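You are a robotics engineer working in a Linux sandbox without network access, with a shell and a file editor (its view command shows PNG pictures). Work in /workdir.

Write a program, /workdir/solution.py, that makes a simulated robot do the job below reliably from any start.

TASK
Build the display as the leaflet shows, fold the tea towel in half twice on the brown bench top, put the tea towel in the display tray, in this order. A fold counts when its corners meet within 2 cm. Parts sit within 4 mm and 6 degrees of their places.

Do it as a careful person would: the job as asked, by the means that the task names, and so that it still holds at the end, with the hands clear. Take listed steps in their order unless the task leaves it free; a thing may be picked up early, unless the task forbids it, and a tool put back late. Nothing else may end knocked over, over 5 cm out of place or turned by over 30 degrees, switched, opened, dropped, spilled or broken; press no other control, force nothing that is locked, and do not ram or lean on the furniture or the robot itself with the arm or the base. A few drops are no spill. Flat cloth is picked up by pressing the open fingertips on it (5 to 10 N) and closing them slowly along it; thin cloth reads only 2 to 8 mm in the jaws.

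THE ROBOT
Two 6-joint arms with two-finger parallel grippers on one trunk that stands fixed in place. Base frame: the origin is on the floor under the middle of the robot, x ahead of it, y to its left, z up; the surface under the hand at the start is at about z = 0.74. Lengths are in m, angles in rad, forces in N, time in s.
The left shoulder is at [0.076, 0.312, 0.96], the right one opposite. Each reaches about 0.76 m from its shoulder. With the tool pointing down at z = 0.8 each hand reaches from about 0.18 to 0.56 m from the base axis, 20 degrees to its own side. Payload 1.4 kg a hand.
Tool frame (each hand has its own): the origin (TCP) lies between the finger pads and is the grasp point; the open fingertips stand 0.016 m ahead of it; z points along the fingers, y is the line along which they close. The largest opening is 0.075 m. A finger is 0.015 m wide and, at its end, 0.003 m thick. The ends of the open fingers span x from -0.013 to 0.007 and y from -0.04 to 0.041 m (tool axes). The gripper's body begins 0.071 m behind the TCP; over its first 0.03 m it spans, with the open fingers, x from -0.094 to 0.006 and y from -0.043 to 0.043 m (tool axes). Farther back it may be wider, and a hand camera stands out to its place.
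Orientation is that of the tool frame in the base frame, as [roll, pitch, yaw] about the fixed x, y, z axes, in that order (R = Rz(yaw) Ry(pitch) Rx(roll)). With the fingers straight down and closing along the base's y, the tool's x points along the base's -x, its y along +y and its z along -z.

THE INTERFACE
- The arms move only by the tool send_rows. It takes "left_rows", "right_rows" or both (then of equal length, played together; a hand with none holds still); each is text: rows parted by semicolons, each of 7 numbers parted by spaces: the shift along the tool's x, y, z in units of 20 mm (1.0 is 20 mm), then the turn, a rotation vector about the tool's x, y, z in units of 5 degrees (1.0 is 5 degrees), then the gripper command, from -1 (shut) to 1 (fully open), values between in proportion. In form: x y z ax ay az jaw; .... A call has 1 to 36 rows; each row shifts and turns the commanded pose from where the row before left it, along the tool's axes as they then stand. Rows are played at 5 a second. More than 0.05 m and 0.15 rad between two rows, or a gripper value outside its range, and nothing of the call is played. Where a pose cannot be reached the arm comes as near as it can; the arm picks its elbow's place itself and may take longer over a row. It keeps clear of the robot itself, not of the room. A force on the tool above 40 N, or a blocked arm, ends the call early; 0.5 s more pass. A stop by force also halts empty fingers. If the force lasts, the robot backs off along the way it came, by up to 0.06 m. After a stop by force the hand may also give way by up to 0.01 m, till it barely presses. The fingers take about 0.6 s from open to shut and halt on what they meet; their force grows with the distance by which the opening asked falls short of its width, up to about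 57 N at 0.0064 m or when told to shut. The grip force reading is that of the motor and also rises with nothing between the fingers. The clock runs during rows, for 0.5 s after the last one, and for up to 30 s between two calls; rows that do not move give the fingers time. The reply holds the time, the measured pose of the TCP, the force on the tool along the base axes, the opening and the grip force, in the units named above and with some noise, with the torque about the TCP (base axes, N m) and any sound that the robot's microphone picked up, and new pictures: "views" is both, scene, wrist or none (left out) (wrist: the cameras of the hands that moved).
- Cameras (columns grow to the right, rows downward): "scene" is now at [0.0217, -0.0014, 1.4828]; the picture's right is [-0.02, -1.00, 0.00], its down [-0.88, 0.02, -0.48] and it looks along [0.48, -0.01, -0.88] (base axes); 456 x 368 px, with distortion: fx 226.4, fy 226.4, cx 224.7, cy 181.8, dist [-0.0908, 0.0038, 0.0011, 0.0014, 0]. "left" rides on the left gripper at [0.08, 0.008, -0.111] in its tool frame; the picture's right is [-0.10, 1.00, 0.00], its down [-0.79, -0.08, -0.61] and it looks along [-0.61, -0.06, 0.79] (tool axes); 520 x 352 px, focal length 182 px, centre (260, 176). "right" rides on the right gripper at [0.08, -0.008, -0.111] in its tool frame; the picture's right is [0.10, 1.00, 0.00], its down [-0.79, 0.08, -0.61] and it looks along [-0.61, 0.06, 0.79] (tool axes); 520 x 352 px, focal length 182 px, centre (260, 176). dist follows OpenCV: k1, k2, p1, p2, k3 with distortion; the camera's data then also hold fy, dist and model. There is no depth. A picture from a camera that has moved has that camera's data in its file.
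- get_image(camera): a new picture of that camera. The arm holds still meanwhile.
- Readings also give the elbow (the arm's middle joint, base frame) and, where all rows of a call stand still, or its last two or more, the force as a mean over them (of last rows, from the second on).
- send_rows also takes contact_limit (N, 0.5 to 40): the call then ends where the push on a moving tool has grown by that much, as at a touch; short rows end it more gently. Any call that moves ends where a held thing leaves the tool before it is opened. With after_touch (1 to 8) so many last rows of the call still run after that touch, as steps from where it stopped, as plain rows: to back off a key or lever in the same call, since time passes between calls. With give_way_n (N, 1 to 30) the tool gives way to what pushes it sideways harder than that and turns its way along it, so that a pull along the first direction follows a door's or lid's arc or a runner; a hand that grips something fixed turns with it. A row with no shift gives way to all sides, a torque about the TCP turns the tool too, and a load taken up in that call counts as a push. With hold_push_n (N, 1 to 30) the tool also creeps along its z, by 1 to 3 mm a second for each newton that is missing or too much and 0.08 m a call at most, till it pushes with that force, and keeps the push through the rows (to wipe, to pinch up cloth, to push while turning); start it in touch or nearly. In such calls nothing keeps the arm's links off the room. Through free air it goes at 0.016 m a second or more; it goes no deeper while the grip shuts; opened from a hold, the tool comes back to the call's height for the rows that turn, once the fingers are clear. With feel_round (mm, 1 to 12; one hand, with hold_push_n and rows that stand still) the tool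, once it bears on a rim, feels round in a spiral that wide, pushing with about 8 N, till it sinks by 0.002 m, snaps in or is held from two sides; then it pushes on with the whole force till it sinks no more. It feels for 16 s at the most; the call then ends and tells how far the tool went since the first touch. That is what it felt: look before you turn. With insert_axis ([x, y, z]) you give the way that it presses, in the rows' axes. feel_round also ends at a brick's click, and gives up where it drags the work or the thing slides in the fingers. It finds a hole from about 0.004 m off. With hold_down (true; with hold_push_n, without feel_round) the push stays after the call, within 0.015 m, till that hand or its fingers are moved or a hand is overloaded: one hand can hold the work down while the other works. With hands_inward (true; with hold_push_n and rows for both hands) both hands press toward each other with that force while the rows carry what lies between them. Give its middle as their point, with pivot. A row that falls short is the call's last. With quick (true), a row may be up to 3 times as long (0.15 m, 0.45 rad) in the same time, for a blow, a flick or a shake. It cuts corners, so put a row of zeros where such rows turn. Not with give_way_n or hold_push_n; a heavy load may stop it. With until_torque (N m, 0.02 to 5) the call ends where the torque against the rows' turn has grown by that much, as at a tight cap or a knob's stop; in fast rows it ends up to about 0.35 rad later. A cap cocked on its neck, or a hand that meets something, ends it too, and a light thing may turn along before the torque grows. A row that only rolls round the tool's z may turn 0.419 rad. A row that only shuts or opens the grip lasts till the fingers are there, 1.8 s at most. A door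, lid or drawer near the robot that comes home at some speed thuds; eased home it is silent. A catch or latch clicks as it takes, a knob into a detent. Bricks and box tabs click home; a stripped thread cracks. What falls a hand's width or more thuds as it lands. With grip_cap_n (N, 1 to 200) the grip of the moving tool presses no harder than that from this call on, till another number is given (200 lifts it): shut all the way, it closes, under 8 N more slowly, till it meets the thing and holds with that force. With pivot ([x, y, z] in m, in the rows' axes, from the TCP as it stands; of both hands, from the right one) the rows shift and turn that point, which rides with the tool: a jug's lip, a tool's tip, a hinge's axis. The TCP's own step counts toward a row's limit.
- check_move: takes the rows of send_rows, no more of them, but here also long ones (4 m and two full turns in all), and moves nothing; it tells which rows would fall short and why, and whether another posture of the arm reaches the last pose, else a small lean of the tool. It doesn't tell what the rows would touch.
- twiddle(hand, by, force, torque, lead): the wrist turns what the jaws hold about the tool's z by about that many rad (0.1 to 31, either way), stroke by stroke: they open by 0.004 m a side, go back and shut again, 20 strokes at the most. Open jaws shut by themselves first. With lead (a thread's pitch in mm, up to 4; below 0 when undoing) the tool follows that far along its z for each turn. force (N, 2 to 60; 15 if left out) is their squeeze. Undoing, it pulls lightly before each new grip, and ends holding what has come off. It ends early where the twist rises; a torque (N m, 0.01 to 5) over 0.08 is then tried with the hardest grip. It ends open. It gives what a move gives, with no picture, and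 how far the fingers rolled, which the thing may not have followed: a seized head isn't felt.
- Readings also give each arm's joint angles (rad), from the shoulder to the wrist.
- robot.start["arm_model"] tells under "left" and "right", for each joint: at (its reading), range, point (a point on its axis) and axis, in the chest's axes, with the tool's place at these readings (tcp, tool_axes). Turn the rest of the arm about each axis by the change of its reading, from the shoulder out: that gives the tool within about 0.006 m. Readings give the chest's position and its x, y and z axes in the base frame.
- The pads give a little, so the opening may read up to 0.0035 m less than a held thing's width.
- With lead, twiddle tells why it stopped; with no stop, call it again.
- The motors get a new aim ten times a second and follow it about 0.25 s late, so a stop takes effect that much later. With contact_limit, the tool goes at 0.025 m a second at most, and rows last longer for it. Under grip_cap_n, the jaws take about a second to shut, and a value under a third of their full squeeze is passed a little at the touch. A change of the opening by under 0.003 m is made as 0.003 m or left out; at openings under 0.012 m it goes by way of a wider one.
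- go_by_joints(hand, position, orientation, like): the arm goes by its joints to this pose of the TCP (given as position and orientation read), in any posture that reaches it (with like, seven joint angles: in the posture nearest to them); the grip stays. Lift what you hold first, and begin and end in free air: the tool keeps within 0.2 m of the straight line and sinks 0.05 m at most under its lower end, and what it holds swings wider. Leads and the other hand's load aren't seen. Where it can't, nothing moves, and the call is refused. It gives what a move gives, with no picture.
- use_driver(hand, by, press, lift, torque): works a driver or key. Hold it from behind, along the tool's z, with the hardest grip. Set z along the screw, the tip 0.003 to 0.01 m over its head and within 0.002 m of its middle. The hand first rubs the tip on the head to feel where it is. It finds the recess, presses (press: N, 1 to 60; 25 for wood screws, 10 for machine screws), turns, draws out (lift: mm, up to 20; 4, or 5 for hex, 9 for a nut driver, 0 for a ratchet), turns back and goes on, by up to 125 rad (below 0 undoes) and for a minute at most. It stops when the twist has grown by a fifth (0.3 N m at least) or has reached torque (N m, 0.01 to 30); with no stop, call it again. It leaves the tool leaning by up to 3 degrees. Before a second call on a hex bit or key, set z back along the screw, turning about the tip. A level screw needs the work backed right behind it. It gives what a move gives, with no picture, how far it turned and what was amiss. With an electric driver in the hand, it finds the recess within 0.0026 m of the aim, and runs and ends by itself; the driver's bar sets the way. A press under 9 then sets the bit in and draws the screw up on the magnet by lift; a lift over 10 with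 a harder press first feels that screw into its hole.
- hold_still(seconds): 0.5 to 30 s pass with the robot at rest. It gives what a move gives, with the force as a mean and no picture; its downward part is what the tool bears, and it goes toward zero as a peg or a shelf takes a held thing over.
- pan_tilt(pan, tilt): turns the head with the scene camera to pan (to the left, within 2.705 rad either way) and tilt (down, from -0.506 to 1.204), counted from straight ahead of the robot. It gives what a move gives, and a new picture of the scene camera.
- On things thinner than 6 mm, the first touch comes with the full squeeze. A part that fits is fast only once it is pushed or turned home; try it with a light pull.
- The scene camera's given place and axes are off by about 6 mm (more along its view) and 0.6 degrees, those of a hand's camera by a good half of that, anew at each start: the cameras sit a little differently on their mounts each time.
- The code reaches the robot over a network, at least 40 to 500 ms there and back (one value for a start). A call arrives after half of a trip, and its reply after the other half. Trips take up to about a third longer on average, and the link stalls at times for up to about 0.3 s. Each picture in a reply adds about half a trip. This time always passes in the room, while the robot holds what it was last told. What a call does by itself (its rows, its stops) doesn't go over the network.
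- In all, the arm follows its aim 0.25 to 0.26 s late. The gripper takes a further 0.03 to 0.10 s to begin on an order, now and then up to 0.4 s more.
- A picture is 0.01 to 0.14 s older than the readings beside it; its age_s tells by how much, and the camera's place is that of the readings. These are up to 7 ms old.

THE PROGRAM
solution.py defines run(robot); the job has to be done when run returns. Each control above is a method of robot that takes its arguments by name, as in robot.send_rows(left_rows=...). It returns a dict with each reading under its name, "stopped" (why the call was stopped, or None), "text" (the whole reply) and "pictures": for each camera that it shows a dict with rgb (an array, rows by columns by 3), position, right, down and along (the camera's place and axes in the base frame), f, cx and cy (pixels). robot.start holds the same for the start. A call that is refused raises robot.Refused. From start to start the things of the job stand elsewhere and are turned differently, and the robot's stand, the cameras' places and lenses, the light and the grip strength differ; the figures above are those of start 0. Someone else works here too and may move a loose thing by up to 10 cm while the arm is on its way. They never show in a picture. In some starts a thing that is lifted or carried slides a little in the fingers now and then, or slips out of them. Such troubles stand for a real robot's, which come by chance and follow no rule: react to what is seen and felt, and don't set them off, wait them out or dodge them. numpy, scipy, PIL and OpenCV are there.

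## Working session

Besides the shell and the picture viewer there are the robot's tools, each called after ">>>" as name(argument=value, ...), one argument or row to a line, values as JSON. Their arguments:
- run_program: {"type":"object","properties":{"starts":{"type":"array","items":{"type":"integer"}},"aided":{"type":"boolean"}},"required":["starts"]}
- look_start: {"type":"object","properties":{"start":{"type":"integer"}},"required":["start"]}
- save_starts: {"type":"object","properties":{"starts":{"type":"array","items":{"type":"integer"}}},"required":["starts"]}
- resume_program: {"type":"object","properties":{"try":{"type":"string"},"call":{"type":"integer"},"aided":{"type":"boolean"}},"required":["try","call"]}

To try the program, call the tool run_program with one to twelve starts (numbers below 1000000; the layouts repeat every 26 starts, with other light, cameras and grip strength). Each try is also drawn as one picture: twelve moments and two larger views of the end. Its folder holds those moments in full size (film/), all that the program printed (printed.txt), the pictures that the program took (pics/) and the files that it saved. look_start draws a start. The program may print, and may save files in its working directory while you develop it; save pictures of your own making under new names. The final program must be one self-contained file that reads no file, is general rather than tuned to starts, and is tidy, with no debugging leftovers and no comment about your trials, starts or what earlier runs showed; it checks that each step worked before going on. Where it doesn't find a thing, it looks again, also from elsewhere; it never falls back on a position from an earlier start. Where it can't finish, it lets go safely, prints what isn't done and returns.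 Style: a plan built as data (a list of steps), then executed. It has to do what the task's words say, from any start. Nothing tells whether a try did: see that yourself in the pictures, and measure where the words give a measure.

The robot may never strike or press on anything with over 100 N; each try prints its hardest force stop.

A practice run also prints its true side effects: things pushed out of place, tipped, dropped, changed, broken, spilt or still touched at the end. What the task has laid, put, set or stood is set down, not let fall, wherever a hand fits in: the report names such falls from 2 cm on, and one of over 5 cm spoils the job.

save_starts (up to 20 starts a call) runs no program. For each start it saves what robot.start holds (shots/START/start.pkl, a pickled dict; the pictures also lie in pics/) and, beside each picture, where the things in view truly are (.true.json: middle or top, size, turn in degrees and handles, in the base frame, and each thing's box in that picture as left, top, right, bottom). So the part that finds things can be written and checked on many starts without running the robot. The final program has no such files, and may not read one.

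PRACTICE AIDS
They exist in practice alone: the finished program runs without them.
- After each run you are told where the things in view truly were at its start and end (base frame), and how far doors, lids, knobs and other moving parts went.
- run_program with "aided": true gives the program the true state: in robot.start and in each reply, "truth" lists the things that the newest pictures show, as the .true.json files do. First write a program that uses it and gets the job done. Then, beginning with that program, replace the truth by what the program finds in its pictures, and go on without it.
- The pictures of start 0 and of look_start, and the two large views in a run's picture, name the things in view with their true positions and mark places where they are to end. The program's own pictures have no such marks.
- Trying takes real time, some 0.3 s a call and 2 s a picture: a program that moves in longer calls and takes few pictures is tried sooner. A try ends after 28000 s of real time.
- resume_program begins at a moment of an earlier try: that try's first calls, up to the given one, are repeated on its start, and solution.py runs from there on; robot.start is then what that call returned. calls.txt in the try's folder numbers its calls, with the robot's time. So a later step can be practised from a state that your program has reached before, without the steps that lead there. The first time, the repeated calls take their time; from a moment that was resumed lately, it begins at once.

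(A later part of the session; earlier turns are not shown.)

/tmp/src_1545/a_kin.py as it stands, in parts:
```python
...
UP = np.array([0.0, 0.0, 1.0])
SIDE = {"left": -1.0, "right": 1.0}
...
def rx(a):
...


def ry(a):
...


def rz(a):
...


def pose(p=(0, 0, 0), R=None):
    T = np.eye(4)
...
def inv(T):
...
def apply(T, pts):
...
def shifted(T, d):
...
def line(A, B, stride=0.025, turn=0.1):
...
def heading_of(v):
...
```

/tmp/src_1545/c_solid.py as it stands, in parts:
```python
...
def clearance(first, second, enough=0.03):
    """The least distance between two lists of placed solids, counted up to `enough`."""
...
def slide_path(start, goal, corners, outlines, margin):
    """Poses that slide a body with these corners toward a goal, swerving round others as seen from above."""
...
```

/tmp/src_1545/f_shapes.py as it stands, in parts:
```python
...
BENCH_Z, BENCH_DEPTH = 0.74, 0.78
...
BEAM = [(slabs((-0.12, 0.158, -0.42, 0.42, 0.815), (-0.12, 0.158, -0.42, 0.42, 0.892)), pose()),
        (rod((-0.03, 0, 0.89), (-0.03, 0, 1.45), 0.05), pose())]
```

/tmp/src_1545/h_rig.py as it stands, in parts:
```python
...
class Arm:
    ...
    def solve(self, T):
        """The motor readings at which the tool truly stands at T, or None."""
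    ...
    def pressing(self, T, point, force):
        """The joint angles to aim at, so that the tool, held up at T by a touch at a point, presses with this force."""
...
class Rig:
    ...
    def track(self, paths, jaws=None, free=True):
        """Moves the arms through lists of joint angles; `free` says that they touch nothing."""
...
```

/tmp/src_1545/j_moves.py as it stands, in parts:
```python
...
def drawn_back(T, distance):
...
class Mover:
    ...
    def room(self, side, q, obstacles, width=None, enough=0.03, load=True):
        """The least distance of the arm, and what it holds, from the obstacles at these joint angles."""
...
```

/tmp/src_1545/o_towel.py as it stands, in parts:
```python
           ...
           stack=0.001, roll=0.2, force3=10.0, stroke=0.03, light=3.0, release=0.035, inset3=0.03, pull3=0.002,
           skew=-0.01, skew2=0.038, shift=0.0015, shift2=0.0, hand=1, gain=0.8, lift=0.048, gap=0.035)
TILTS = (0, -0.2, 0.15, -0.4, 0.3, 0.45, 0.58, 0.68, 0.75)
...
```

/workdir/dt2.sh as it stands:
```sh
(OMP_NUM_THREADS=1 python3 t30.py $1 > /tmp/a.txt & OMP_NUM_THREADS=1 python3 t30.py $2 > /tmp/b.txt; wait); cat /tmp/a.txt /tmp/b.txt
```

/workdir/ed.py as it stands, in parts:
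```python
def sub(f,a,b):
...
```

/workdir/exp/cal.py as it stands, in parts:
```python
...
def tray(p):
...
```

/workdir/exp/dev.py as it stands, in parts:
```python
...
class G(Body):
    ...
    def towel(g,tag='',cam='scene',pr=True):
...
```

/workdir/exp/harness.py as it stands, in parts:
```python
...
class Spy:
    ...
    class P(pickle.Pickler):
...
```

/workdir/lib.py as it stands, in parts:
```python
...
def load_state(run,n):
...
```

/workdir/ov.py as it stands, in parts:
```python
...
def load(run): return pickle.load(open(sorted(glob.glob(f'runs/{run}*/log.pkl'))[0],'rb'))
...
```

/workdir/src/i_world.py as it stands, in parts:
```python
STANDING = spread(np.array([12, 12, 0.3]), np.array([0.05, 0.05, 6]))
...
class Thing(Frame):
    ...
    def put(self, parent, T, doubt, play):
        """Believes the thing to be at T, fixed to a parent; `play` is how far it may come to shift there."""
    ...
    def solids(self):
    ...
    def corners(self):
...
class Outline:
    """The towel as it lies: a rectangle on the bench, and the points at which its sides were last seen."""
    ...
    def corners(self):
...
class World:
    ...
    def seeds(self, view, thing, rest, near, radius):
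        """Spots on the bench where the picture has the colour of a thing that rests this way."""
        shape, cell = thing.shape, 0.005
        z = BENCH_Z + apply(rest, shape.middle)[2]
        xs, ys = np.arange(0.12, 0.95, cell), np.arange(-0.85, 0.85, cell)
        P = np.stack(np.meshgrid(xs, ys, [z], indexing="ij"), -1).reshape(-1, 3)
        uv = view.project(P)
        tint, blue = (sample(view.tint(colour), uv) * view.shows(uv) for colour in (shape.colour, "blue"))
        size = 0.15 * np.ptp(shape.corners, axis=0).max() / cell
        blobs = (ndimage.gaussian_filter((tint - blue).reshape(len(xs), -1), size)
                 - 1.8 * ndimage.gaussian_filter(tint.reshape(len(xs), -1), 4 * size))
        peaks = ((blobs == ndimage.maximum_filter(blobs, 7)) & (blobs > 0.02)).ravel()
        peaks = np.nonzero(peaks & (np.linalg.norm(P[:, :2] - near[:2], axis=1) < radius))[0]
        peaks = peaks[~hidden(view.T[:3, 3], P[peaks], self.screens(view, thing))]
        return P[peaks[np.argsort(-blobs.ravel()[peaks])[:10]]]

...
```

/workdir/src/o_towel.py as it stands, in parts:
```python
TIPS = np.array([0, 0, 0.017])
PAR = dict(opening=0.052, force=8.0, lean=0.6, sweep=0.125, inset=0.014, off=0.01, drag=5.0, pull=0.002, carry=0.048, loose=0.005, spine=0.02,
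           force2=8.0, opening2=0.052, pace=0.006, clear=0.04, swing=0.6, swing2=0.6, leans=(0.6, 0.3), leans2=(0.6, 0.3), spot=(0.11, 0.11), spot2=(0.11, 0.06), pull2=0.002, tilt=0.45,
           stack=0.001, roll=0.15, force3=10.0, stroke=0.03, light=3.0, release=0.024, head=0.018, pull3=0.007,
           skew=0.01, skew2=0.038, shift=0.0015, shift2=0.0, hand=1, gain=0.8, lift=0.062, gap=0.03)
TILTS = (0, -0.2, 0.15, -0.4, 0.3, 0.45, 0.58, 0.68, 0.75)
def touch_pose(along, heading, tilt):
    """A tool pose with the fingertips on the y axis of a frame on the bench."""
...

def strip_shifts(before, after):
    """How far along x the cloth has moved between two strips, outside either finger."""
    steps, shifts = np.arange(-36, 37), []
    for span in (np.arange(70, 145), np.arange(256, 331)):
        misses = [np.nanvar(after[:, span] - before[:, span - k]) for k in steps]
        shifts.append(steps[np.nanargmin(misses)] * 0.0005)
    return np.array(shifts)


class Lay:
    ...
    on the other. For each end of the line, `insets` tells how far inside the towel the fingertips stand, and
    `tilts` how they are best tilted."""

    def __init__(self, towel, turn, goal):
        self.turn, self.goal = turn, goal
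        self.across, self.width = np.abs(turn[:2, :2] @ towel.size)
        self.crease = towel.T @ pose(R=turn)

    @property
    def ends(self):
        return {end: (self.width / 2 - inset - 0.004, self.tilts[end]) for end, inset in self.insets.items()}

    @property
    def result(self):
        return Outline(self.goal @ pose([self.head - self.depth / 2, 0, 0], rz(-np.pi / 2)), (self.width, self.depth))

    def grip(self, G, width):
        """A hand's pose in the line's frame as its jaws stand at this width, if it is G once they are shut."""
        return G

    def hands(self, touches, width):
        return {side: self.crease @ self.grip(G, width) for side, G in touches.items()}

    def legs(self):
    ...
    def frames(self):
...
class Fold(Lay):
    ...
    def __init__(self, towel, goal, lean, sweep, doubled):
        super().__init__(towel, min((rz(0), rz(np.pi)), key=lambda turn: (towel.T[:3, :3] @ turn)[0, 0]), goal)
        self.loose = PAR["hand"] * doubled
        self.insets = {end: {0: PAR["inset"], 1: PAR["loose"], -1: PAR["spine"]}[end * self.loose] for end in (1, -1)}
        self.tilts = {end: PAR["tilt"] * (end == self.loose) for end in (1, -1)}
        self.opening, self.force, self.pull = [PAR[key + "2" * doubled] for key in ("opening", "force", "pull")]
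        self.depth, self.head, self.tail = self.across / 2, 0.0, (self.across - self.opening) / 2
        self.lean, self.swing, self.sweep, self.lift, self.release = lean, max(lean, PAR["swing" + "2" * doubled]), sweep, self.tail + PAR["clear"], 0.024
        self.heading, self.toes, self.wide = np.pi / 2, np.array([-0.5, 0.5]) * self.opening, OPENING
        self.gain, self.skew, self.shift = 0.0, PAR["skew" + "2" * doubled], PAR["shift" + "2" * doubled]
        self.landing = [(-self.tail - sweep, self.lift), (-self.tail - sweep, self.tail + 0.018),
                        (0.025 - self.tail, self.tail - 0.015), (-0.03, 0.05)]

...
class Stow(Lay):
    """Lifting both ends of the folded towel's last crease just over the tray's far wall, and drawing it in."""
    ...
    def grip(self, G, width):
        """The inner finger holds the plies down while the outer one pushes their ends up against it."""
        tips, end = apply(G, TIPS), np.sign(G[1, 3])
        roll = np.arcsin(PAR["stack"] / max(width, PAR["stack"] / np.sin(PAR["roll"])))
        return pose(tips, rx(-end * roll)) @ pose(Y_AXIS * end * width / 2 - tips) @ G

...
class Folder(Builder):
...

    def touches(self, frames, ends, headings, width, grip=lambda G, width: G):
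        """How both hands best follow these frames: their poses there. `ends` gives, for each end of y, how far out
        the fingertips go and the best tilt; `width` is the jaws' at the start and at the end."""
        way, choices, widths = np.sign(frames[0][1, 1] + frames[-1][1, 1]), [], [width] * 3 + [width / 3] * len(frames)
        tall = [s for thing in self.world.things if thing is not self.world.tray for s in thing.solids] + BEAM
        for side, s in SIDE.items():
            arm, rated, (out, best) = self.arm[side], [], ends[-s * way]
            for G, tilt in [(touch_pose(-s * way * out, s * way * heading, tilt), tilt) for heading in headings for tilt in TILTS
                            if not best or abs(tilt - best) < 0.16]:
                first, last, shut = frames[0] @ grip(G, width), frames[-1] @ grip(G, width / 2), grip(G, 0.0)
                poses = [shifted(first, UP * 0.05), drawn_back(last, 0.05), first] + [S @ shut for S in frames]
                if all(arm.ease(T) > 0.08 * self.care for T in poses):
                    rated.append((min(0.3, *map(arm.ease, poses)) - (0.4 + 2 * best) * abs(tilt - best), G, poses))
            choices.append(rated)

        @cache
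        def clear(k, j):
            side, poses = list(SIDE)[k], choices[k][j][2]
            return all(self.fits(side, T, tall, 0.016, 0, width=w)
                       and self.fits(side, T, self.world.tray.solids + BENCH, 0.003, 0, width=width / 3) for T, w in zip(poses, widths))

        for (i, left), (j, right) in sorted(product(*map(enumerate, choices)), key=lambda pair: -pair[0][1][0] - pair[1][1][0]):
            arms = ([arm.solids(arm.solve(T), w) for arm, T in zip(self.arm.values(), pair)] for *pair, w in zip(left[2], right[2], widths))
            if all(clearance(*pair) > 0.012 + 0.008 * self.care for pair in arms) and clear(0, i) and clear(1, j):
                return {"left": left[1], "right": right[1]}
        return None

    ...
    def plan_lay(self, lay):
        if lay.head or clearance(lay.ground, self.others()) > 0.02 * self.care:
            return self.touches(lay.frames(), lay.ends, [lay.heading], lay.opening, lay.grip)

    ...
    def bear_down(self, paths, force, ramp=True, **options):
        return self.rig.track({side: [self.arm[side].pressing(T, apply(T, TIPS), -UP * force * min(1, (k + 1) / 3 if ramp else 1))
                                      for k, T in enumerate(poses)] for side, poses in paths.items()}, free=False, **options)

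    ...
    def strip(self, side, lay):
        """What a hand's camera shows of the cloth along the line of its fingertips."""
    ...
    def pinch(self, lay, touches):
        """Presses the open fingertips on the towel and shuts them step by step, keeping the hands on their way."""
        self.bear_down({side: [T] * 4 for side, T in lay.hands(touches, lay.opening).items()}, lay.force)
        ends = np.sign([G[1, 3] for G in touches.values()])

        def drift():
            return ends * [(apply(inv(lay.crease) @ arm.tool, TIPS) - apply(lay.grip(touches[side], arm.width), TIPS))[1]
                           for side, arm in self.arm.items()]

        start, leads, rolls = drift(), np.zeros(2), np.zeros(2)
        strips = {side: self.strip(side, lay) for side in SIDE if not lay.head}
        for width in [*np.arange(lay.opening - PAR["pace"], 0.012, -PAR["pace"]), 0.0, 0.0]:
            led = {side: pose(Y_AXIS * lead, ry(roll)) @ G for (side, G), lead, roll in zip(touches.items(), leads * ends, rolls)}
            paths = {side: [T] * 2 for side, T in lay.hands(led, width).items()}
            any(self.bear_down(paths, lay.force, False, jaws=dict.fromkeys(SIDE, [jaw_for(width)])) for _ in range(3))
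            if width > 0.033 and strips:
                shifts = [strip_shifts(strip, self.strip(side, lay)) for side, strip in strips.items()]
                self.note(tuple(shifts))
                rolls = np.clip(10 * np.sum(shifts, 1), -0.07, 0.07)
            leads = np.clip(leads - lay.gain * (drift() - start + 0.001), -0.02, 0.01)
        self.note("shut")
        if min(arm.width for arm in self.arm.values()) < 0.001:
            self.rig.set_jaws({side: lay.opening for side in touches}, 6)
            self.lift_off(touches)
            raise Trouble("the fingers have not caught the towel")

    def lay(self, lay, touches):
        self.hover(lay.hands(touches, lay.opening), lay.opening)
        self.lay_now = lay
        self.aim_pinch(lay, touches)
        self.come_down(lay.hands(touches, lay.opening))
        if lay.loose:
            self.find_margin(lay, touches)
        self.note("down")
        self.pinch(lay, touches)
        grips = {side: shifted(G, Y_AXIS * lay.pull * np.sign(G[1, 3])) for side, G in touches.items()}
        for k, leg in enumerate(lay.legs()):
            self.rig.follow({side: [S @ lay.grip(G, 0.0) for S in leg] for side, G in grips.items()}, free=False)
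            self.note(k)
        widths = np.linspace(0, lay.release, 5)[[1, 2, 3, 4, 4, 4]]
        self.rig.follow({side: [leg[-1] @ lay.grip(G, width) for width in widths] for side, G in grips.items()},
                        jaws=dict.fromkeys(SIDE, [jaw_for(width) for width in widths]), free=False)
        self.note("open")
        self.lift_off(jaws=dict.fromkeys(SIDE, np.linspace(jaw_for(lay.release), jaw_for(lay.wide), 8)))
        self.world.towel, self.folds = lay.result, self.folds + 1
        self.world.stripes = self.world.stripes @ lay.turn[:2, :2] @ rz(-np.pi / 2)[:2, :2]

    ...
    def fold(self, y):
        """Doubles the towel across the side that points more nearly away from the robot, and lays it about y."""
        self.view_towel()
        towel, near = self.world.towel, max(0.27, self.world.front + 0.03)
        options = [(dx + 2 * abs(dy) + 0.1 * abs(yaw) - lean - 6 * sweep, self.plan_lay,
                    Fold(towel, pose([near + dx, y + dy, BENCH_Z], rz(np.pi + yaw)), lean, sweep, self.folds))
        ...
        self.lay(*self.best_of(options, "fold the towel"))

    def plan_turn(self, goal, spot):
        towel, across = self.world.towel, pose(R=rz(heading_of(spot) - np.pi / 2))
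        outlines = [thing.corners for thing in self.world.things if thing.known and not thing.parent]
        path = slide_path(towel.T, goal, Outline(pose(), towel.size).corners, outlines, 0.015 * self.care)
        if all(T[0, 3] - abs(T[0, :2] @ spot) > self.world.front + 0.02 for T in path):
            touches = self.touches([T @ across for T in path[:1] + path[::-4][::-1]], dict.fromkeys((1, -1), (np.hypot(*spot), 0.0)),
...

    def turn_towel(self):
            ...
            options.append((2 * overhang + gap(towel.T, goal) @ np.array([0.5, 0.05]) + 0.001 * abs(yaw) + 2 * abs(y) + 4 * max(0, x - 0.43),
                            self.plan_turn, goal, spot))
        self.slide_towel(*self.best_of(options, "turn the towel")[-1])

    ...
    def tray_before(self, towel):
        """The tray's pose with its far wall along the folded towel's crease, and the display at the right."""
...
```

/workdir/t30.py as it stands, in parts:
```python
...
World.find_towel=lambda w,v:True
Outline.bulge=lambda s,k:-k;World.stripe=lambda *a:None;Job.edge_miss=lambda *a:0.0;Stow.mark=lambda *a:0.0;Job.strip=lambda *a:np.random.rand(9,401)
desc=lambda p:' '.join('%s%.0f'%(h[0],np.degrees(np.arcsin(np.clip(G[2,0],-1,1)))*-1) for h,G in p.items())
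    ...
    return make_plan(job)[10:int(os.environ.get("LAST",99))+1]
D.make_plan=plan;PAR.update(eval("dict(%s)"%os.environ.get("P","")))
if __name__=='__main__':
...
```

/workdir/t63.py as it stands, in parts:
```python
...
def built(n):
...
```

```bash
cd /workdir && cat > e1.py <<'E'
from ed import *
f='src/o_towel.py'
sub(f,'''    def grip(self, G, width):
        """A hand's pose in the line's frame as its jaws stand at this width, if it is G once they are shut."""
        return G

    def hands(self, touches, width):
        return {side: self.crease @ self.grip(G, width) for side, G in touches.items()}
''','''    def hands(self, touches, width):
        return {side: self.hand(self.crease, G, width) for side, G in touches.items()}
''')
sub(f,'''    @property
    def ground(self):''','''    def hand(self, S, G, width):
        """The pose of a hand that holds at G, with the line at S. Only the hand at the loose side leans far."""
        return S @ pose(R=ry(min(0, PAR["swing"] + np.arcsin(S[2, 0])) * (G[1, 3] * self.loose < 0))) @ G

    @property
    def ground(self):''')
sub(f,'''    def grip(self, G, width):
        """The inner finger holds''','''    def hand(self, S, G, width):
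        """The inner finger holds''')
sub(f,'''        return pose(tips, rx(-end * roll))''','''        return S @ pose(tips, rx(-end * roll))''')
sub(f,'''width, grip=lambda G, width: G):''','''width, hand=lambda S, G, width: S @ G):''')
sub(f,'''                first, last, shut = frames[0] @ grip(G, width), frames[-1] @ grip(G, width / 2), grip(G, 0.0)
                poses = [shifted(first, UP * 0.05), drawn_back(last, 0.05), first] + [S @ shut for S in frames]
''','''                first, last = hand(frames[0], G, width), hand(frames[-1], G, width / 2)
                poses = [shifted(first, UP * 0.05), drawn_back(last, 0.05), first] + [hand(S, G, 0.0) for S in frames]
''')
sub(f,'lay.opening, lay.grip)','lay.opening, lay.hand)')
sub(f,'apply(lay.grip(touches[side], arm.width), TIPS)','apply(lay.hand(pose(), touches[side], arm.width), TIPS)')
sub(f,'[S @ lay.grip(G, 0.0) for S in leg]','[lay.hand(S, G, 0.0) for S in leg]')
sub(f,'[leg[-1] @ lay.grip(G, width) for width in widths]','[lay.hand(leg[-1], G, width) for width in widths]')
# forces per side
sub(f,'''        self.opening, self.force, self.pull = [PAR[key + "2" * doubled] for key in ("opening", "force", "pull")]
''','''        self.opening, self.pull = [PAR[key + "2" * doubled] for key in ("opening", "pull")]
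        self.force = (PAR["force2" if doubled else "force"], PAR["force"])
''')
sub(f,'''        return self.rig.track({side: [self.arm[side].pressing(T, apply(T, TIPS), -UP * force * min(1, (k + 1) / 3 if ramp else 1))
''','''        force = dict(zip(SIDE, np.ones(2) * force))
        return self.rig.track({side: [self.arm[side].pressing(T, apply(T, TIPS), -UP * force[side] * min(1, (k + 1) / 3 if ramp else 1))
''')
sub(f,'''def strip_shifts(before, after):
    """How far along x the cloth has moved between two strips, outside either finger."""
    steps, shifts = np.arange(-36, 37), []
    for span in (np.arange(70, 145), np.arange(256, 331)):
''','''def strip_shifts(before, after, closed):
    """How far along x the cloth has moved between two strips, outside either finger, as the jaws closed so far."""
    inward, shifts = np.arange(-8, closed / 0.0005 + 1, dtype=int), []
    for span, steps in ((np.arange(70, 145), inward), (np.arange(256, 331), -inward)):
''')
sub(f,'strip_shifts(strip, self.strip(side, lay))','strip_shifts(strip, self.strip(side, lay), lay.opening - width)')
sub(f,'''    def plan_turn(self, goal, spot):''','''    def plan_turn(self, goal, spot, beyond=0.0):''')
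sub(f,'''        path = slide_path(towel.T, goal, Outline(pose(), towel.size).corners, outlines, 0.015 * self.care)
''','''        back = pose(R=rz(-beyond * np.sign(heading_of((inv(towel.T) @ goal)[:3, 0]))))
        path = slide_path(towel.T, goal @ inv(back), Outline(pose(), towel.size).corners, outlines, 0.015 * self.care)
        path += line(path[-1], path[-1] @ back, turn=0.04) if beyond else []
''')
sub(f,'self.plan_turn, goal, spot))','self.plan_turn, goal, spot, PAR["beyond"] * (not self.folds)))')
sub(f,'swing2=0.6, leans=(0.6, 0.3), leans2=(0.6, 0.3),','swing2=1.1, leans=(0.6, 0.3), leans2=(0.85, 0.6, 0.3), beyond=0.0,')
sub(f,'force2=8.0','force2=11.0')
sub(f,'skew=0.01,','skew=-0.01,')
sub(f,'0.1 * abs(yaw) - lean - 6 * sweep','0.5 * abs(yaw) - lean - 6 * sweep')
f='src/i_world.py'
sub(f,'''        peaks = np.nonzero(peaks & (np.linalg.norm(P[:, :2] - near[:2], axis=1) < radius))[0]
''','''        peaks &= (np.abs(P[:, 0] - self.front - BENCH_DEPTH / 2) < BENCH_DEPTH / 2 - 0.01)
        peaks = np.nonzero(peaks & (np.linalg.norm(P[:, :2] - near[:2], axis=1) < radius))[0]
''')
E
python3 e1.py; grep -n "grip" src/o_towel.py; sed -i 's/Job.strip=lambda \*a:np.random.rand(9,401)/Job.strip=lambda *a:np.tile(np.sin(np.arange(401)\/20),(9,1))/' t30.py; python3 mk.py "last=14" && cat lib.py t18.py t63.py; time LAST=14 sh dt2.sh "0 2 3" "1 6 10"
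```

```text
276:        grips = {side: shifted(G, Y_AXIS * lay.pull * np.sign(G[1, 3])) for side, G in touches.items()}
278:            self.rig.follow({side: [lay.hand(S, G, 0.0) for S in leg] for side, G in grips.items()}, free=False)
281:        self.rig.follow({side: [lay.hand(leg[-1], G, width) for width in widths] for side, G in grips.items()},
import glob,pickle,json,sys
for _f in sorted(glob.glob('/workdir/src/*.py')): exec(compile(open(_f).read(),_f,'exec'))
from show import grid
np.set_printoptions(precision=3,suppress=True,linewidth=180)
def wire(v,solids,scale=2,flip=True,col=(0,255,0)):
    im=cv2.resize(v.rgb[:,:,::-1].astype(np.uint8),None,fx=scale,fy=scale,interpolation=cv2.INTER_CUBIC)
    for s,T in solids:
        P=apply(inv(v.T)@T,s.skin);P=P[P[:,2]>0.01]
        if len(P)<3: continue
        uv=np.clip((v.pixels(P)+0.5)*scale-0.5,-5000,5000)
        cv2.polylines(im,[cv2.convexHull(np.rint(uv).astype(np.int32))],True,col,1)
    return im[::-1,::-1].copy() if flip else im
def load_state(run,n):
    names={k:v for k,v in globals().items() if isinstance(v,(type,Shape))};names['spy']=None
    class U(pickle.Unpickler):
        def persistent_load(s,k): return names[k]
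    return U(open(glob.glob(f'/workdir/runs/{run}*/state_{n}.pkl')[0],'rb')).load()
def who(job,side,q,ignore=()):
    arm=job.arm[side];o=job.arm[OTHER[side]];mine=arm.solids(q,arm.width);held=[s for t in job.held(side) for s in placed(t.shape.solids,arm.tool_at(q)@t.local)]
    groups={t.name:t.solids for t in job.world.things if t not in job.held(side) and t not in ignore};groups.update(bench=BENCH,beam=BEAM,other=o.solids(o.q,o.width))
    out={k:round(clearance(mine[:-1]+held,g),4) for k,g in groups.items()};out['self']=round(clearance(mine[:-3]+held,mine[-1:]),4)
    return {k:float(v) for k,v in out.items() if v<0.03}
from lib import *
class R: pass
def truth_world(n):
    r=R();r.start=pickle.load(open(f'shots/{n}/start.pkl','rb'));w=World(r);job=Job(w)
    tr={t['name']:t for t in json.load(open(f'shots/{n}/pics/000_scene.true.json'))['things'] if 'centre' in t}
    P=lambda k:pose([*tr[k]['centre'][:2],BENCH_Z],rz(np.radians(tr[k]['yaw'])))
    for th,k in ((w.tray,'display tray'),(w.block,'post block'),(w.sign,'dark green sign'),(w.label,'cream label block'),(w.leaflet,'display leaflet')):
        if k in tr: th.put(None,P(k),STANDING,STANDING)
    for th,x in zip([w.hoop,*w.posts],BLOCK_PLACES): th.put(w.block,w.block.T@pose([x,0,0.004]),SEATED,SEATED)
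    C=np.array(tr['tea towel']['own_corners']);w.towel=Outline(pose([*C.mean(0)[:2],BENCH_Z],rz(heading_of(C[2]-C[1]))),(0.461,0.317));w.front=[t for t in json.load(open(f'shots/{n}/pics/000_scene.true.json'))['things'] if 'bench' in t['name']][0]['top'][0]-.39
    w.leaflet.put(None,pickle.load(open('leaflets.pkl','rb'))[n],STANDING,STANDING)
    for s in SIDE: w.arm[s].joints.q=ik(s,pose([0.36,-0.56*SIDE[s],1.1],tool_axes(-0.35*SIDE[s],1.3)))
    return w,job
def desc(g): return '%.1f/w%.0f/t%.0f'%(g.cost,g.width*1000,np.degrees(np.arccos(-g.T[2,2])))
if __name__=='__main__':
  for n in map(int,sys.argv[1:]):
    w,job=truth_world(n);w.tray.put(None,job.building_place(),STANDING,STANDING);s='%d '%n
    for name,f,*a in make_plan(job):
        if not name.startswith('fit'): continue
        part,sock=a;t0=time.time();way=job.way_on(part,job.holds(part,part.T),sock)
        s+='| %s '%part.name[:3]+('NONE' if way is None else desc(way[1])+(' '+desc(way[2][2]) if way[2][0]==job.hand_over else ' '+way[2][0].__name__[:3]))+' %.0fs'%(time.time()-t0)
        part.put(sock.host,sock.T,SEATED,SEATED)
    print(s,flush=True)
from t18 import *
def built(n):
    w,job=truth_world(n)
    for name,f,*a in make_plan(job):
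        if name.startswith('fit'): a[0].put(a[1].host,a[1].T,SEATED,SEATED)
    return w,job
if __name__=='__main__':
  w,job=built(5);print(w.front)
  w.towel=Outline(pose([0.36,0.12,BENCH_Z],rz(np.pi/2)),(0.235,0.16))
  w.tray.put(None,pose([0.40,-0.17,BENCH_Z],rz(np.pi)),STANDING,STANDING)
  tall=[s for t in w.things if t is not w.tray for s in t.solids]+BEAM
  for lean in (0.6,0.3):
   PAR['lean3']=PAR['swing3']=lean
   goal=w.tray.T@pose([0.08-0.046,-0.028,0.005])
   lay=job.stow_lay(goal);fr=lay.frames()
   for side,s in SIDE.items():
    for out in (0.065,0.085,0.105):
      row=[]
      for tilt in (-0.4,-0.2,0,0.2,0.45):
        G=touch_pose(s*out,-s*np.pi/2,tilt);arm=job.arm[side];P=[S@G for S in fr]
        e=min(map(arm.ease,P))
        if e<0: row.append('   e%.2f    '%e);continue
        row.append('e%.2f %3d %3d'%(e,1000*min(job.room(side,arm.solve(T),tall,0.03) for T in P),1000*min(job.room(side,arm.solve(T),w.tray.solids,0.03) for T in P)))
      print(lean,side,out,' | '.join(row))
0 | d | l0 r17[0.44 0.  ] 180 oh8/3 j4 | [0.33 0.  ] -0 l17 r26 L0.6 s125 | l17 r0[0.43 0.  ] 0 oh0/-3 j1 | [0.42 0.  ] -0 l26 r26 L0.8 s125 7s
2 | d | l33 r17[0.44 0.  ] 180 oh8/3 j11 | [0.33 0.  ] -0 l17 r9 L0.6 s95 | l26 r0[0.43 0.  ] 0 oh0/-3 j7 | [0.42 0.  ] -0 l33 r26 L0.8 s125 7s
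3 | d | l11 r0[0.34 0.  ] -180 oh16/8 j10 | [0.27 0.  ] -0 l9 r9 L0.3 s65 | l17 r0[0.38 0.  ] 0 oh0/-3 j0 | [0.36 0.08] 14 l0 r26 L0.8 s65! 167s
1 | d | l39 r17[0.44 0.  ] -180 oh10/8 j7 | [0.32 0.  ] -0 l17 r17 L0.6 s125 | l26 r0[0.44 0.  ] 0 oh5/1 j0 | [0.41 0.  ] -0 l26 r26 L0.8 s125 5s
6 | d | l26 r0[0.35 0.07] 162 oh13/11 j20 | [0.27 0.  ] -0 l9 r9 L0.3 s95 | l9 r0[0.38 0.  ] 0 oh0/-3 j0 | [ 0.39 -0.08] 14 l9 r26 L0.8 s65 127s
10 | d | l0 r17[0.42 0.  ] -180 oh6/1 j4 | [ 0.33 -0.08] -0 l39 r9 L0.6 s125 | l26 r0[0.43 0.  ] 0 oh-5/-8 j3 | [0.39 0.  ] 14 l9 r26 L0.8 s125 17s
real	3m1.893s
user	5m24.823s
sys	0m0.218s
```

```bash
cd /workdir && ls runs/049_start196/state* | sort -t_ -k3 -n | tail -3; cat > t81.py <<'E'
from ov import *
import glob
for d in sorted(glob.glob('runs/049_start*')):
    s=d.split('start')[1];L=load('049_start'+s)
    ns=sorted(int(f.split('_')[-1][:-4]) for f in glob.glob(d+'/state_*'))
    for n in ns:
        job,k=load_state('049_start'+s,n)
        if k==17:
            w=job.world;e=[e for e in L if e['n']>n and e['cam']=='scene'][1]
            T=e['things']['tray'];O=e['towel'];m=O.mean(0)
            print(s,'front %.2f'%w.front,'towel',m[:2].round(3),round(np.degrees(heading_of(O[1]-O[0]))),'tray',T[:2,3].round(3),round(np.degrees(heading_of(-T[:3,0]))),'leaflet',w.leaflet.corners[:,0].min().round(2))
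E
python3 t81.py
```

```text
runs/049_start196/state_206.pkl
runs/049_start196/state_210.pkl
runs/049_start196/state_227.pkl
156 front 0.24 towel [0.577 0.   ] 91 tray [ 0.342 -0.035] 4 leaflet 0.81
158 front 0.25 towel [ 0.571 -0.005] 90 tray [ 0.343 -0.03 ] 1 leaflet 0.71
161 front 0.24 towel [ 0.574 -0.004] 94 tray [ 0.344 -0.024] 1 leaflet 0.72
166 front 0.19 towel [0.555 0.002] 87 tray [ 0.326 -0.016] 0 leaflet 0.62
168 front 0.20 towel [ 0.572 -0.006] 88 tray [ 0.344 -0.025] 1 leaflet 0.69
175 front 0.24 towel [0.584 0.001] 91 tray [ 0.354 -0.018] 0 leaflet 0.69
183 front 0.29 towel [0.584 0.004] 90 tray [ 0.351 -0.026] 3 leaflet 0.81
186 front 0.25 towel [ 0.567 -0.001] 91 tray [ 0.335 -0.028] 3 leaflet 0.71
189 front 0.24 towel [0.54  0.002] 89 tray [ 0.306 -0.024] 2 leaflet 0.62
196 front 0.24 towel [ 0.57  -0.002] 93 tray [ 0.334 -0.045] 7 leaflet 0.75
202 front 0.24 towel [0.556 0.005] 88 tray [ 0.323 -0.01 ] 0 leaflet 0.67
```

```bash
cd /workdir && cat > t82.py <<'E'
from t63 import *
PAR.update(eval('dict(%s)'%(sys.argv[1] if len(sys.argv)>1 else '')))
w,job=built(5);w.leaflet.known=False
for x,y,yaw in ((0.34,0,0),(0.34,0.04,0),(0.34,0.08,0),(0.34,0.0,-0.15),(0.34,0.0,0.15),(0.30,0,0),(0.38,0,0)):
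  T=pose([x,y,BENCH_Z],rz(yaw));w.towel=Outline(T@pose([0.2275,0,0],rz(np.pi/2)),(0.234,0.166));w.tray.put(None,job.tray_before(w.towel.T),STANDING,STANDING)
  tall=[s for t in w.things if t is not w.tray for s in t.solids]
  print(x,y,yaw)
  for lean in (-0.15,-0.4):
    lay=Stow(w.towel,w.tray.T,lean);fr=lay.frames();way=np.sign(fr[0][1,1]);res={}
    for side,s in SIDE.items():
      row=[];out=lay.ends[-s*way][0];arm=job.arm[side]
      for tilt in (-0.4,-0.2,0,0.15,0.3,0.45,0.58,0.75):
        G=touch_pose(-s*way*out,s*way*lay.heading,tilt)
        P=[shifted(lay.hand(fr[0],G,lay.opening),UP*.05),drawn_back(lay.hand(fr[-1],G,.024),.05),lay.hand(fr[0],G,lay.opening)]+[lay.hand(S,G,0) for S in fr]
        W=[lay.opening]*3+[lay.opening/3]*len(fr)
        e=min(map(arm.ease,P))
        if e<0.03: continue
        r=lambda o:1000*min(job.room(side,arm.solve(T),o,wd) for T,wd in zip(P,W))
        row.append('t%.2f e%.2f d%d b%d t%d'%(tilt,e,r(tall),r(BEAM),r(w.tray.solids)));res[side,tilt]=[arm.solids(arm.solve(T),wd) for T,wd in zip(P,W)]
      print('  ',lean,side[0],' | '.join(row))
    print('     mutual',' '.join('%.2f/%.2f:%d'%(a,b,1000*min(clearance(p,q) for p,q in zip(res['left',a],res['right',b]))) for s,a in res for t,b in res if s=='left' and t=='right' and abs(a-b)<0.2 ))
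E
time python3 t82.py
```

```text
0.34 0 0
   -0.15 l t0.15 e0.18 d30 b11 t8 | t0.30 e0.37 d30 b-5 t8 | t0.45 e0.51 d30 b-22 t8 | t0.58 e0.57 d30 b-28 t7 | t0.75 e0.46 d30 b-37 t7
   -0.15 r t0.15 e0.18 d13 b11 t8 | t0.30 e0.37 d13 b-5 t8 | t0.45 e0.51 d13 b-22 t8 | t0.58 e0.57 d13 b-28 t7 | t0.75 e0.46 d0 b-37 t7
     mutual 0.15/0.15:17 0.15/0.30:28 0.30/0.15:28 0.30/0.30:7 0.30/0.45:24 0.45/0.30:24 0.45/0.45:0 0.45/0.58:18 0.58/0.45:18 0.58/0.58:-4 0.58/0.75:11 0.75/0.58:11 0.75/0.75:-8
   -0.4 l t0.30 e0.13 d30 b27 t13 | t0.45 e0.34 d30 b6 t14 | t0.58 e0.47 d30 b-8 t14 | t0.75 e0.60 d30 b-26 t8
   -0.4 r t0.30 e0.13 d13 b27 t13 | t0.45 e0.34 d13 b6 t14 | t0.58 e0.47 d13 b-8 t14 | t0.75 e0.60 d0 b-26 t8
     mutual 0.30/0.30:21 0.30/0.45:30 0.45/0.30:30 0.45/0.45:13 0.45/0.58:24 0.58/0.45:24 0.58/0.58:5 0.58/0.75:25 0.75/0.58:25 0.75/0.75:-2
0.34 0.04 0
   -0.15 l t0.15 e0.26 d24 b12 t8 | t0.30 e0.43 d29 b-5 t8 | t0.45 e0.55 d30 b-22 t8 | t0.58 e0.45 d30 b-28 t7 | t0.75 e0.33 d30 b-37 t7
   -0.15 r t0.30 e0.29 d13 b-5 t8 | t0.45 e0.44 d13 b-22 t8 | t0.58 e0.55 d13 b-28 t7 | t0.75 e0.61 d-1 b-37 t7
     mutual 0.15/0.30:30 0.30/0.30:18 0.30/0.45:30 0.45/0.30:17 0.45/0.45:11 0.45/0.58:28 0.58/0.45:10 0.58/0.58:4 0.58/0.75:20 0.75/0.58:6 0.75/0.75:-4
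   -0.4 l t0.30 e0.23 d29 b27 t13 | t0.45 e0.40 d30 b6 t14 | t0.58 e0.52 d30 b-8 t14 | t0.75 e0.50 d30 b-26 t8
   -0.4 r t0.45 e0.25 d13 b6 t14 | t0.58 e0.40 d13 b-8 t14 | t0.75 e0.53 d-1 b-26 t8
     mutual 0.30/0.45:30 0.45/0.45:21 0.45/0.58:30 0.58/0.45:16 0.58/0.58:15 0.58/0.75:30 0.75/0.58:18 0.75/0.75:7
0.34 0.08 0
   -0.15 l t0.00 e0.05 d0 b30 t6 | t0.15 e0.32 d3 b11 t8 | t0.30 e0.47 d6 b-5 t8 | t0.45 e0.46 d8 b-22 t8 | t0.58 e0.34 d9 b-28 t7 | t0.75 e0.21 d11 b-37 t7
   -0.15 r t0.30 e0.17 d13 b-5 t8 | t0.45 e0.36 d13 b-22 t8 | t0.58 e0.47 d13 b-28 t7 | t0.75 e0.58 d-4 b-37 t7
     mutual 0.15/0.30:30 0.30/0.30:26 0.30/0.45:30 0.45/0.30:9 0.45/0.45:22 0.45/0.58:30 0.58/0.45:4 0.58/0.58:16 0.58/0.75:30 0.75/0.58:2 0.75/0.75:8
   -0.4 l t0.30 e0.28 d6 b27 t13 | t0.45 e0.45 d8 b6 t14 | t0.58 e0.55 d9 b-8 t14 | t0.75 e0.40 d11 b-26 t8
   -0.4 r t0.45 e0.11 d13 b6 t14 | t0.58 e0.30 d13 b-8 t14 | t0.75 e0.46 d-4 b-26 t8
     mutual 0.30/0.45:30 0.45/0.45:29 0.45/0.58:30 0.58/0.45:15 0.58/0.58:25 0.58/0.75:30 0.75/0.58:10 0.75/0.75:19
0.34 0.0 -0.15
   -0.15 l t0.30 e0.25 d30 b9 t8 | t0.45 e0.43 d30 b-6 t8 | t0.58 e0.54 d30 b-18 t7 | t0.75 e0.42 d30 b-37 t7
   -0.15 r t0.00 e0.13 d12 b18 t6 | t0.15 e0.34 d13 b-1 t8 | t0.30 e0.47 d13 b-19 t8 | t0.45 e0.58 d13 b-35 t8 | t0.58 e0.60 d13 b-36 t7 | t0.75 e0.53 d-2 b-37 t7
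     mutual 0.30/0.15:14 0.30/0.30:25 0.30/0.45:30 0.45/0.30:7 0.45/0.45:24 0.45/0.58:30 0.58/0.45:4 0.58/0.58:16 0.58/0.75:30 0.75/0.58:-2 0.75/0.75:9
   -0.4 l t0.45 e0.21 d30 b17 t14 | t0.58 e0.38 d30 b6 t14 | t0.75 e0.53 d30 b-11 t8
   -0.4 r t0.15 e0.08 d12 b30 t11 | t0.30 e0.31 d13 b12 t13 | t0.45 e0.45 d13 b-4 t14 | t0.58 e0.55 d13 b-19 t14 | t0.75 e0.65 d-2 b-36 t8
     mutual 0.45/0.30:19 0.45/0.45:26 0.45/0.58:30 0.58/0.45:12 0.58/0.58:24 0.58/0.75:30 0.75/0.58:7 0.75/0.75:18
0.34 0.0 0.15
   -0.15 l t0.00 e0.13 d30 b18 t6 | t0.15 e0.34 d30 b-1 t8 | t0.30 e0.47 d30 b-19 t8 | t0.45 e0.58 d30 b-35 t8 | t0.58 e0.60 d30 b-36 t7 | t0.75 e0.53 d30 b-37 t7
   -0.15 r t0.30 e0.25 d13 b9 t8 | t0.45 e0.43 d13 b-6 t8 | t0.58 e0.54 d13 b-18 t7 | t0.75 e0.42 d3 b-37 t7
     mutual 0.15/0.30:14 0.30/0.30:25 0.30/0.45:7 0.45/0.30:30 0.45/0.45:24 0.45/0.58:4 0.58/0.45:30 0.58/0.58:16 0.58/0.75:-2 0.75/0.58:30 0.75/0.75:9
   -0.4 l t0.15 e0.08 d30 b30 t11 | t0.30 e0.31 d30 b12 t13 | t0.45 e0.45 d30 b-4 t14 | t0.58 e0.55 d30 b-19 t14 | t0.75 e0.65 d30 b-36 t8
   -0.4 r t0.45 e0.21 d13 b17 t14 | t0.58 e0.38 d13 b6 t14 | t0.75 e0.53 d3 b-11 t8
     mutual 0.30/0.45:19 0.45/0.45:26 0.45/0.58:12 0.58/0.45:30 0.58/0.58:24 0.58/0.75:7 0.75/0.58:30 0.75/0.75:18
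0.3 0 0
   -0.15 l t0.00 e0.20 d30 b0 t6 | t0.15 e0.38 d30 b-17 t8 | t0.30 e0.51 d30 b-32 t8 | t0.45 e0.56 d30 b-38 t8 | t0.58 e0.48 d30 b-38 t7 | t0.75 e0.39 d30 b-37 t7
   -0.15 r t0.00 e0.20 d12 b0 t6 | t0.15 e0.38 d13 b-17 t8 | t0.30 e0.51 d13 b-32 t8 | t0.45 e0.56 d13 b-38 t8 | t0.58 e0.48 d13 b-38 t7 | t0.75 e0.39 d0 b-37 t7
     mutual 0.00/0.00:14 0.00/0.15:30 0.15/0.00:30 0.15/0.15:9 0.15/0.30:28 0.30/0.15:28 0.30/0.30:0 0.30/0.45:20 0.45/0.30:20 0.45/0.45:-4 0.45/0.58:7 0.58/0.45:7 0.58/0.58:-7 0.58/0.75:3 0.75/0.58:3 0.75/0.75:-8
   -0.4 l t0.15 e0.16 d30 b14 t11 | t0.30 e0.35 d30 b-4 t13 | t0.45 e0.49 d30 b-18 t14 | t0.58 e0.59 d30 b-32 t14 | t0.75 e0.52 d30 b-38 t8
   -0.4 r t0.15 e0.16 d12 b14 t11 | t0.30 e0.35 d13 b-4 t13 | t0.45 e0.49 d13 b-18 t14 | t0.58 e0.59 d13 b-32 t14 | t0.75 e0.52 d0 b-38 t8
     mutual 0.15/0.15:17 0.15/0.30:30 0.30/0.15:30 0.30/0.30:13 0.30/0.45:28 0.45/0.30:28 0.45/0.45:6 0.45/0.58:23 0.58/0.45:23 0.58/0.58:0 0.58/0.75:19 0.75/0.58:19 0.75/0.75:-7
0.38 0 0
   -0.15 l t0.30 e0.16 d30 b29 t8 | t0.45 e0.37 d30 b8 t8 | t0.58 e0.49 d30 b-12 t7 | t0.75 e0.56 d30 b-32 t7
   -0.15 r t0.30 e0.16 d13 b29 t8 | t0.45 e0.37 d13 b8 t8 | t0.58 e0.49 d13 b-12 t7 | t0.75 e0.56 d1 b-32 t7
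     mutual 0.30/0.30:15 0.30/0.45:25 0.45/0.30:25 0.45/0.45:6 0.45/0.58:20 0.58/0.45:20 0.58/0.58:0 0.58/0.75:22 0.75/0.58:22 0.75/0.75:-3
   -0.4 l t0.45 e0.10 d30 b30 t14 | t0.58 e0.31 d30 b28 t14 | t0.75 e0.48 d30 b3 t8
   -0.4 r t0.45 e0.10 d13 b30 t14 | t0.58 e0.31 d13 b28 t14 | t0.75 e0.48 d1 b3 t8
     mutual 0.45/0.45:21 0.45/0.58:26 0.58/0.45:26 0.58/0.58:12 0.58/0.75:25 0.75/0.58:25 0.75/0.75:2
real	0m6.918s
user	0m7.002s
sys	0m0.092s
```

```bash
cd /workdir && cat > t83.py <<'E'
from ov import *
import glob,re
for s in sys.argv[1:]:
    L=load('049_start'+s);print(s)
    job,k=[j for j in (load_state('049_start'+s,int(f.split('_')[-1][:-4])) for f in glob.glob('runs/049_start%s/state_*'%s)) if j[1]==16][0]
    for e in L[-22:]:
        if 'tray' in e['things'] and any('tray' in x for x in e['notes'] if isinstance(x,str)):
            T=e['things']['tray'];P,wd=e['tools']['right'];G=inv(T)@P
            print('  ',e['n'],e['cam'],T[:2,3].round(3),round(np.degrees(heading_of(-T[:3,0]))),'tool in tray',G[:3,3].round(3),round(np.degrees(heading_of(G[:3,1]))))
E
python3 t83.py 196 156 186
```

```text
196
   210 scene [ 0.431 -0.525] 95 tool in tray [ 0.029 -0.074  0.363] 155
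   213 right [ 0.432 -0.525] 95 tool in tray [-0.115  0.071  0.103] 180
   215 right [ 0.431 -0.525] 95 tool in tray [-0.115  0.065  0.056] 180
   226 right [ 0.334 -0.041] 6 tool in tray [-0.114  0.064  0.091] 177
   227 scene [ 0.334 -0.045] 6 tool in tray [-0.114  0.063  0.091] 177
   231 scene [ 0.334 -0.045] 7 tool in tray [0.033 0.51  0.366] -116
156
   190 scene [ 0.444 -0.379] 93 tool in tray [ 0.173 -0.092  0.369] 157
   193 right [ 0.444 -0.379] 93 tool in tray [-0.114  0.07   0.099] 179
   195 right [ 0.444 -0.379] 93 tool in tray [-0.114  0.071  0.064] 179
   206 right [ 0.343 -0.033] 4 tool in tray [-0.115  0.059  0.093] 177
   207 scene [ 0.342 -0.035] 4 tool in tray [-0.115  0.058  0.094] 177
   211 scene [ 0.342 -0.035] 4 tool in tray [0.026 0.518 0.371] -114
186
   238 scene [ 0.432 -0.529] 93 tool in tray [ 0.026 -0.074  0.364] 157
   241 right [ 0.432 -0.529] 93 tool in tray [-0.115  0.068  0.102] 180
   243 right [ 0.432 -0.529] 93 tool in tray [-0.115  0.072  0.063] 180
   255 right [ 0.333 -0.04 ] 5 tool in tray [-0.115  0.059  0.097] 176
   256 scene [ 0.331 -0.042] 5 tool in tray [-0.115  0.059  0.098] 176
   258 right [ 0.331 -0.041] 5 tool in tray [-0.112  0.074  0.099] -1
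   260 right [ 0.331 -0.041] 5 tool in tray [-0.115  0.068  0.064] 0
   269 right [ 0.335 -0.026] 3 tool in tray [-0.113  0.068  0.097] -2
   270 scene [ 0.335 -0.028] 3 tool in tray [-0.113  0.068  0.097] -2
   274 scene [ 0.335 -0.028] 3 tool in tray [0.004 0.532 0.369] -113
```

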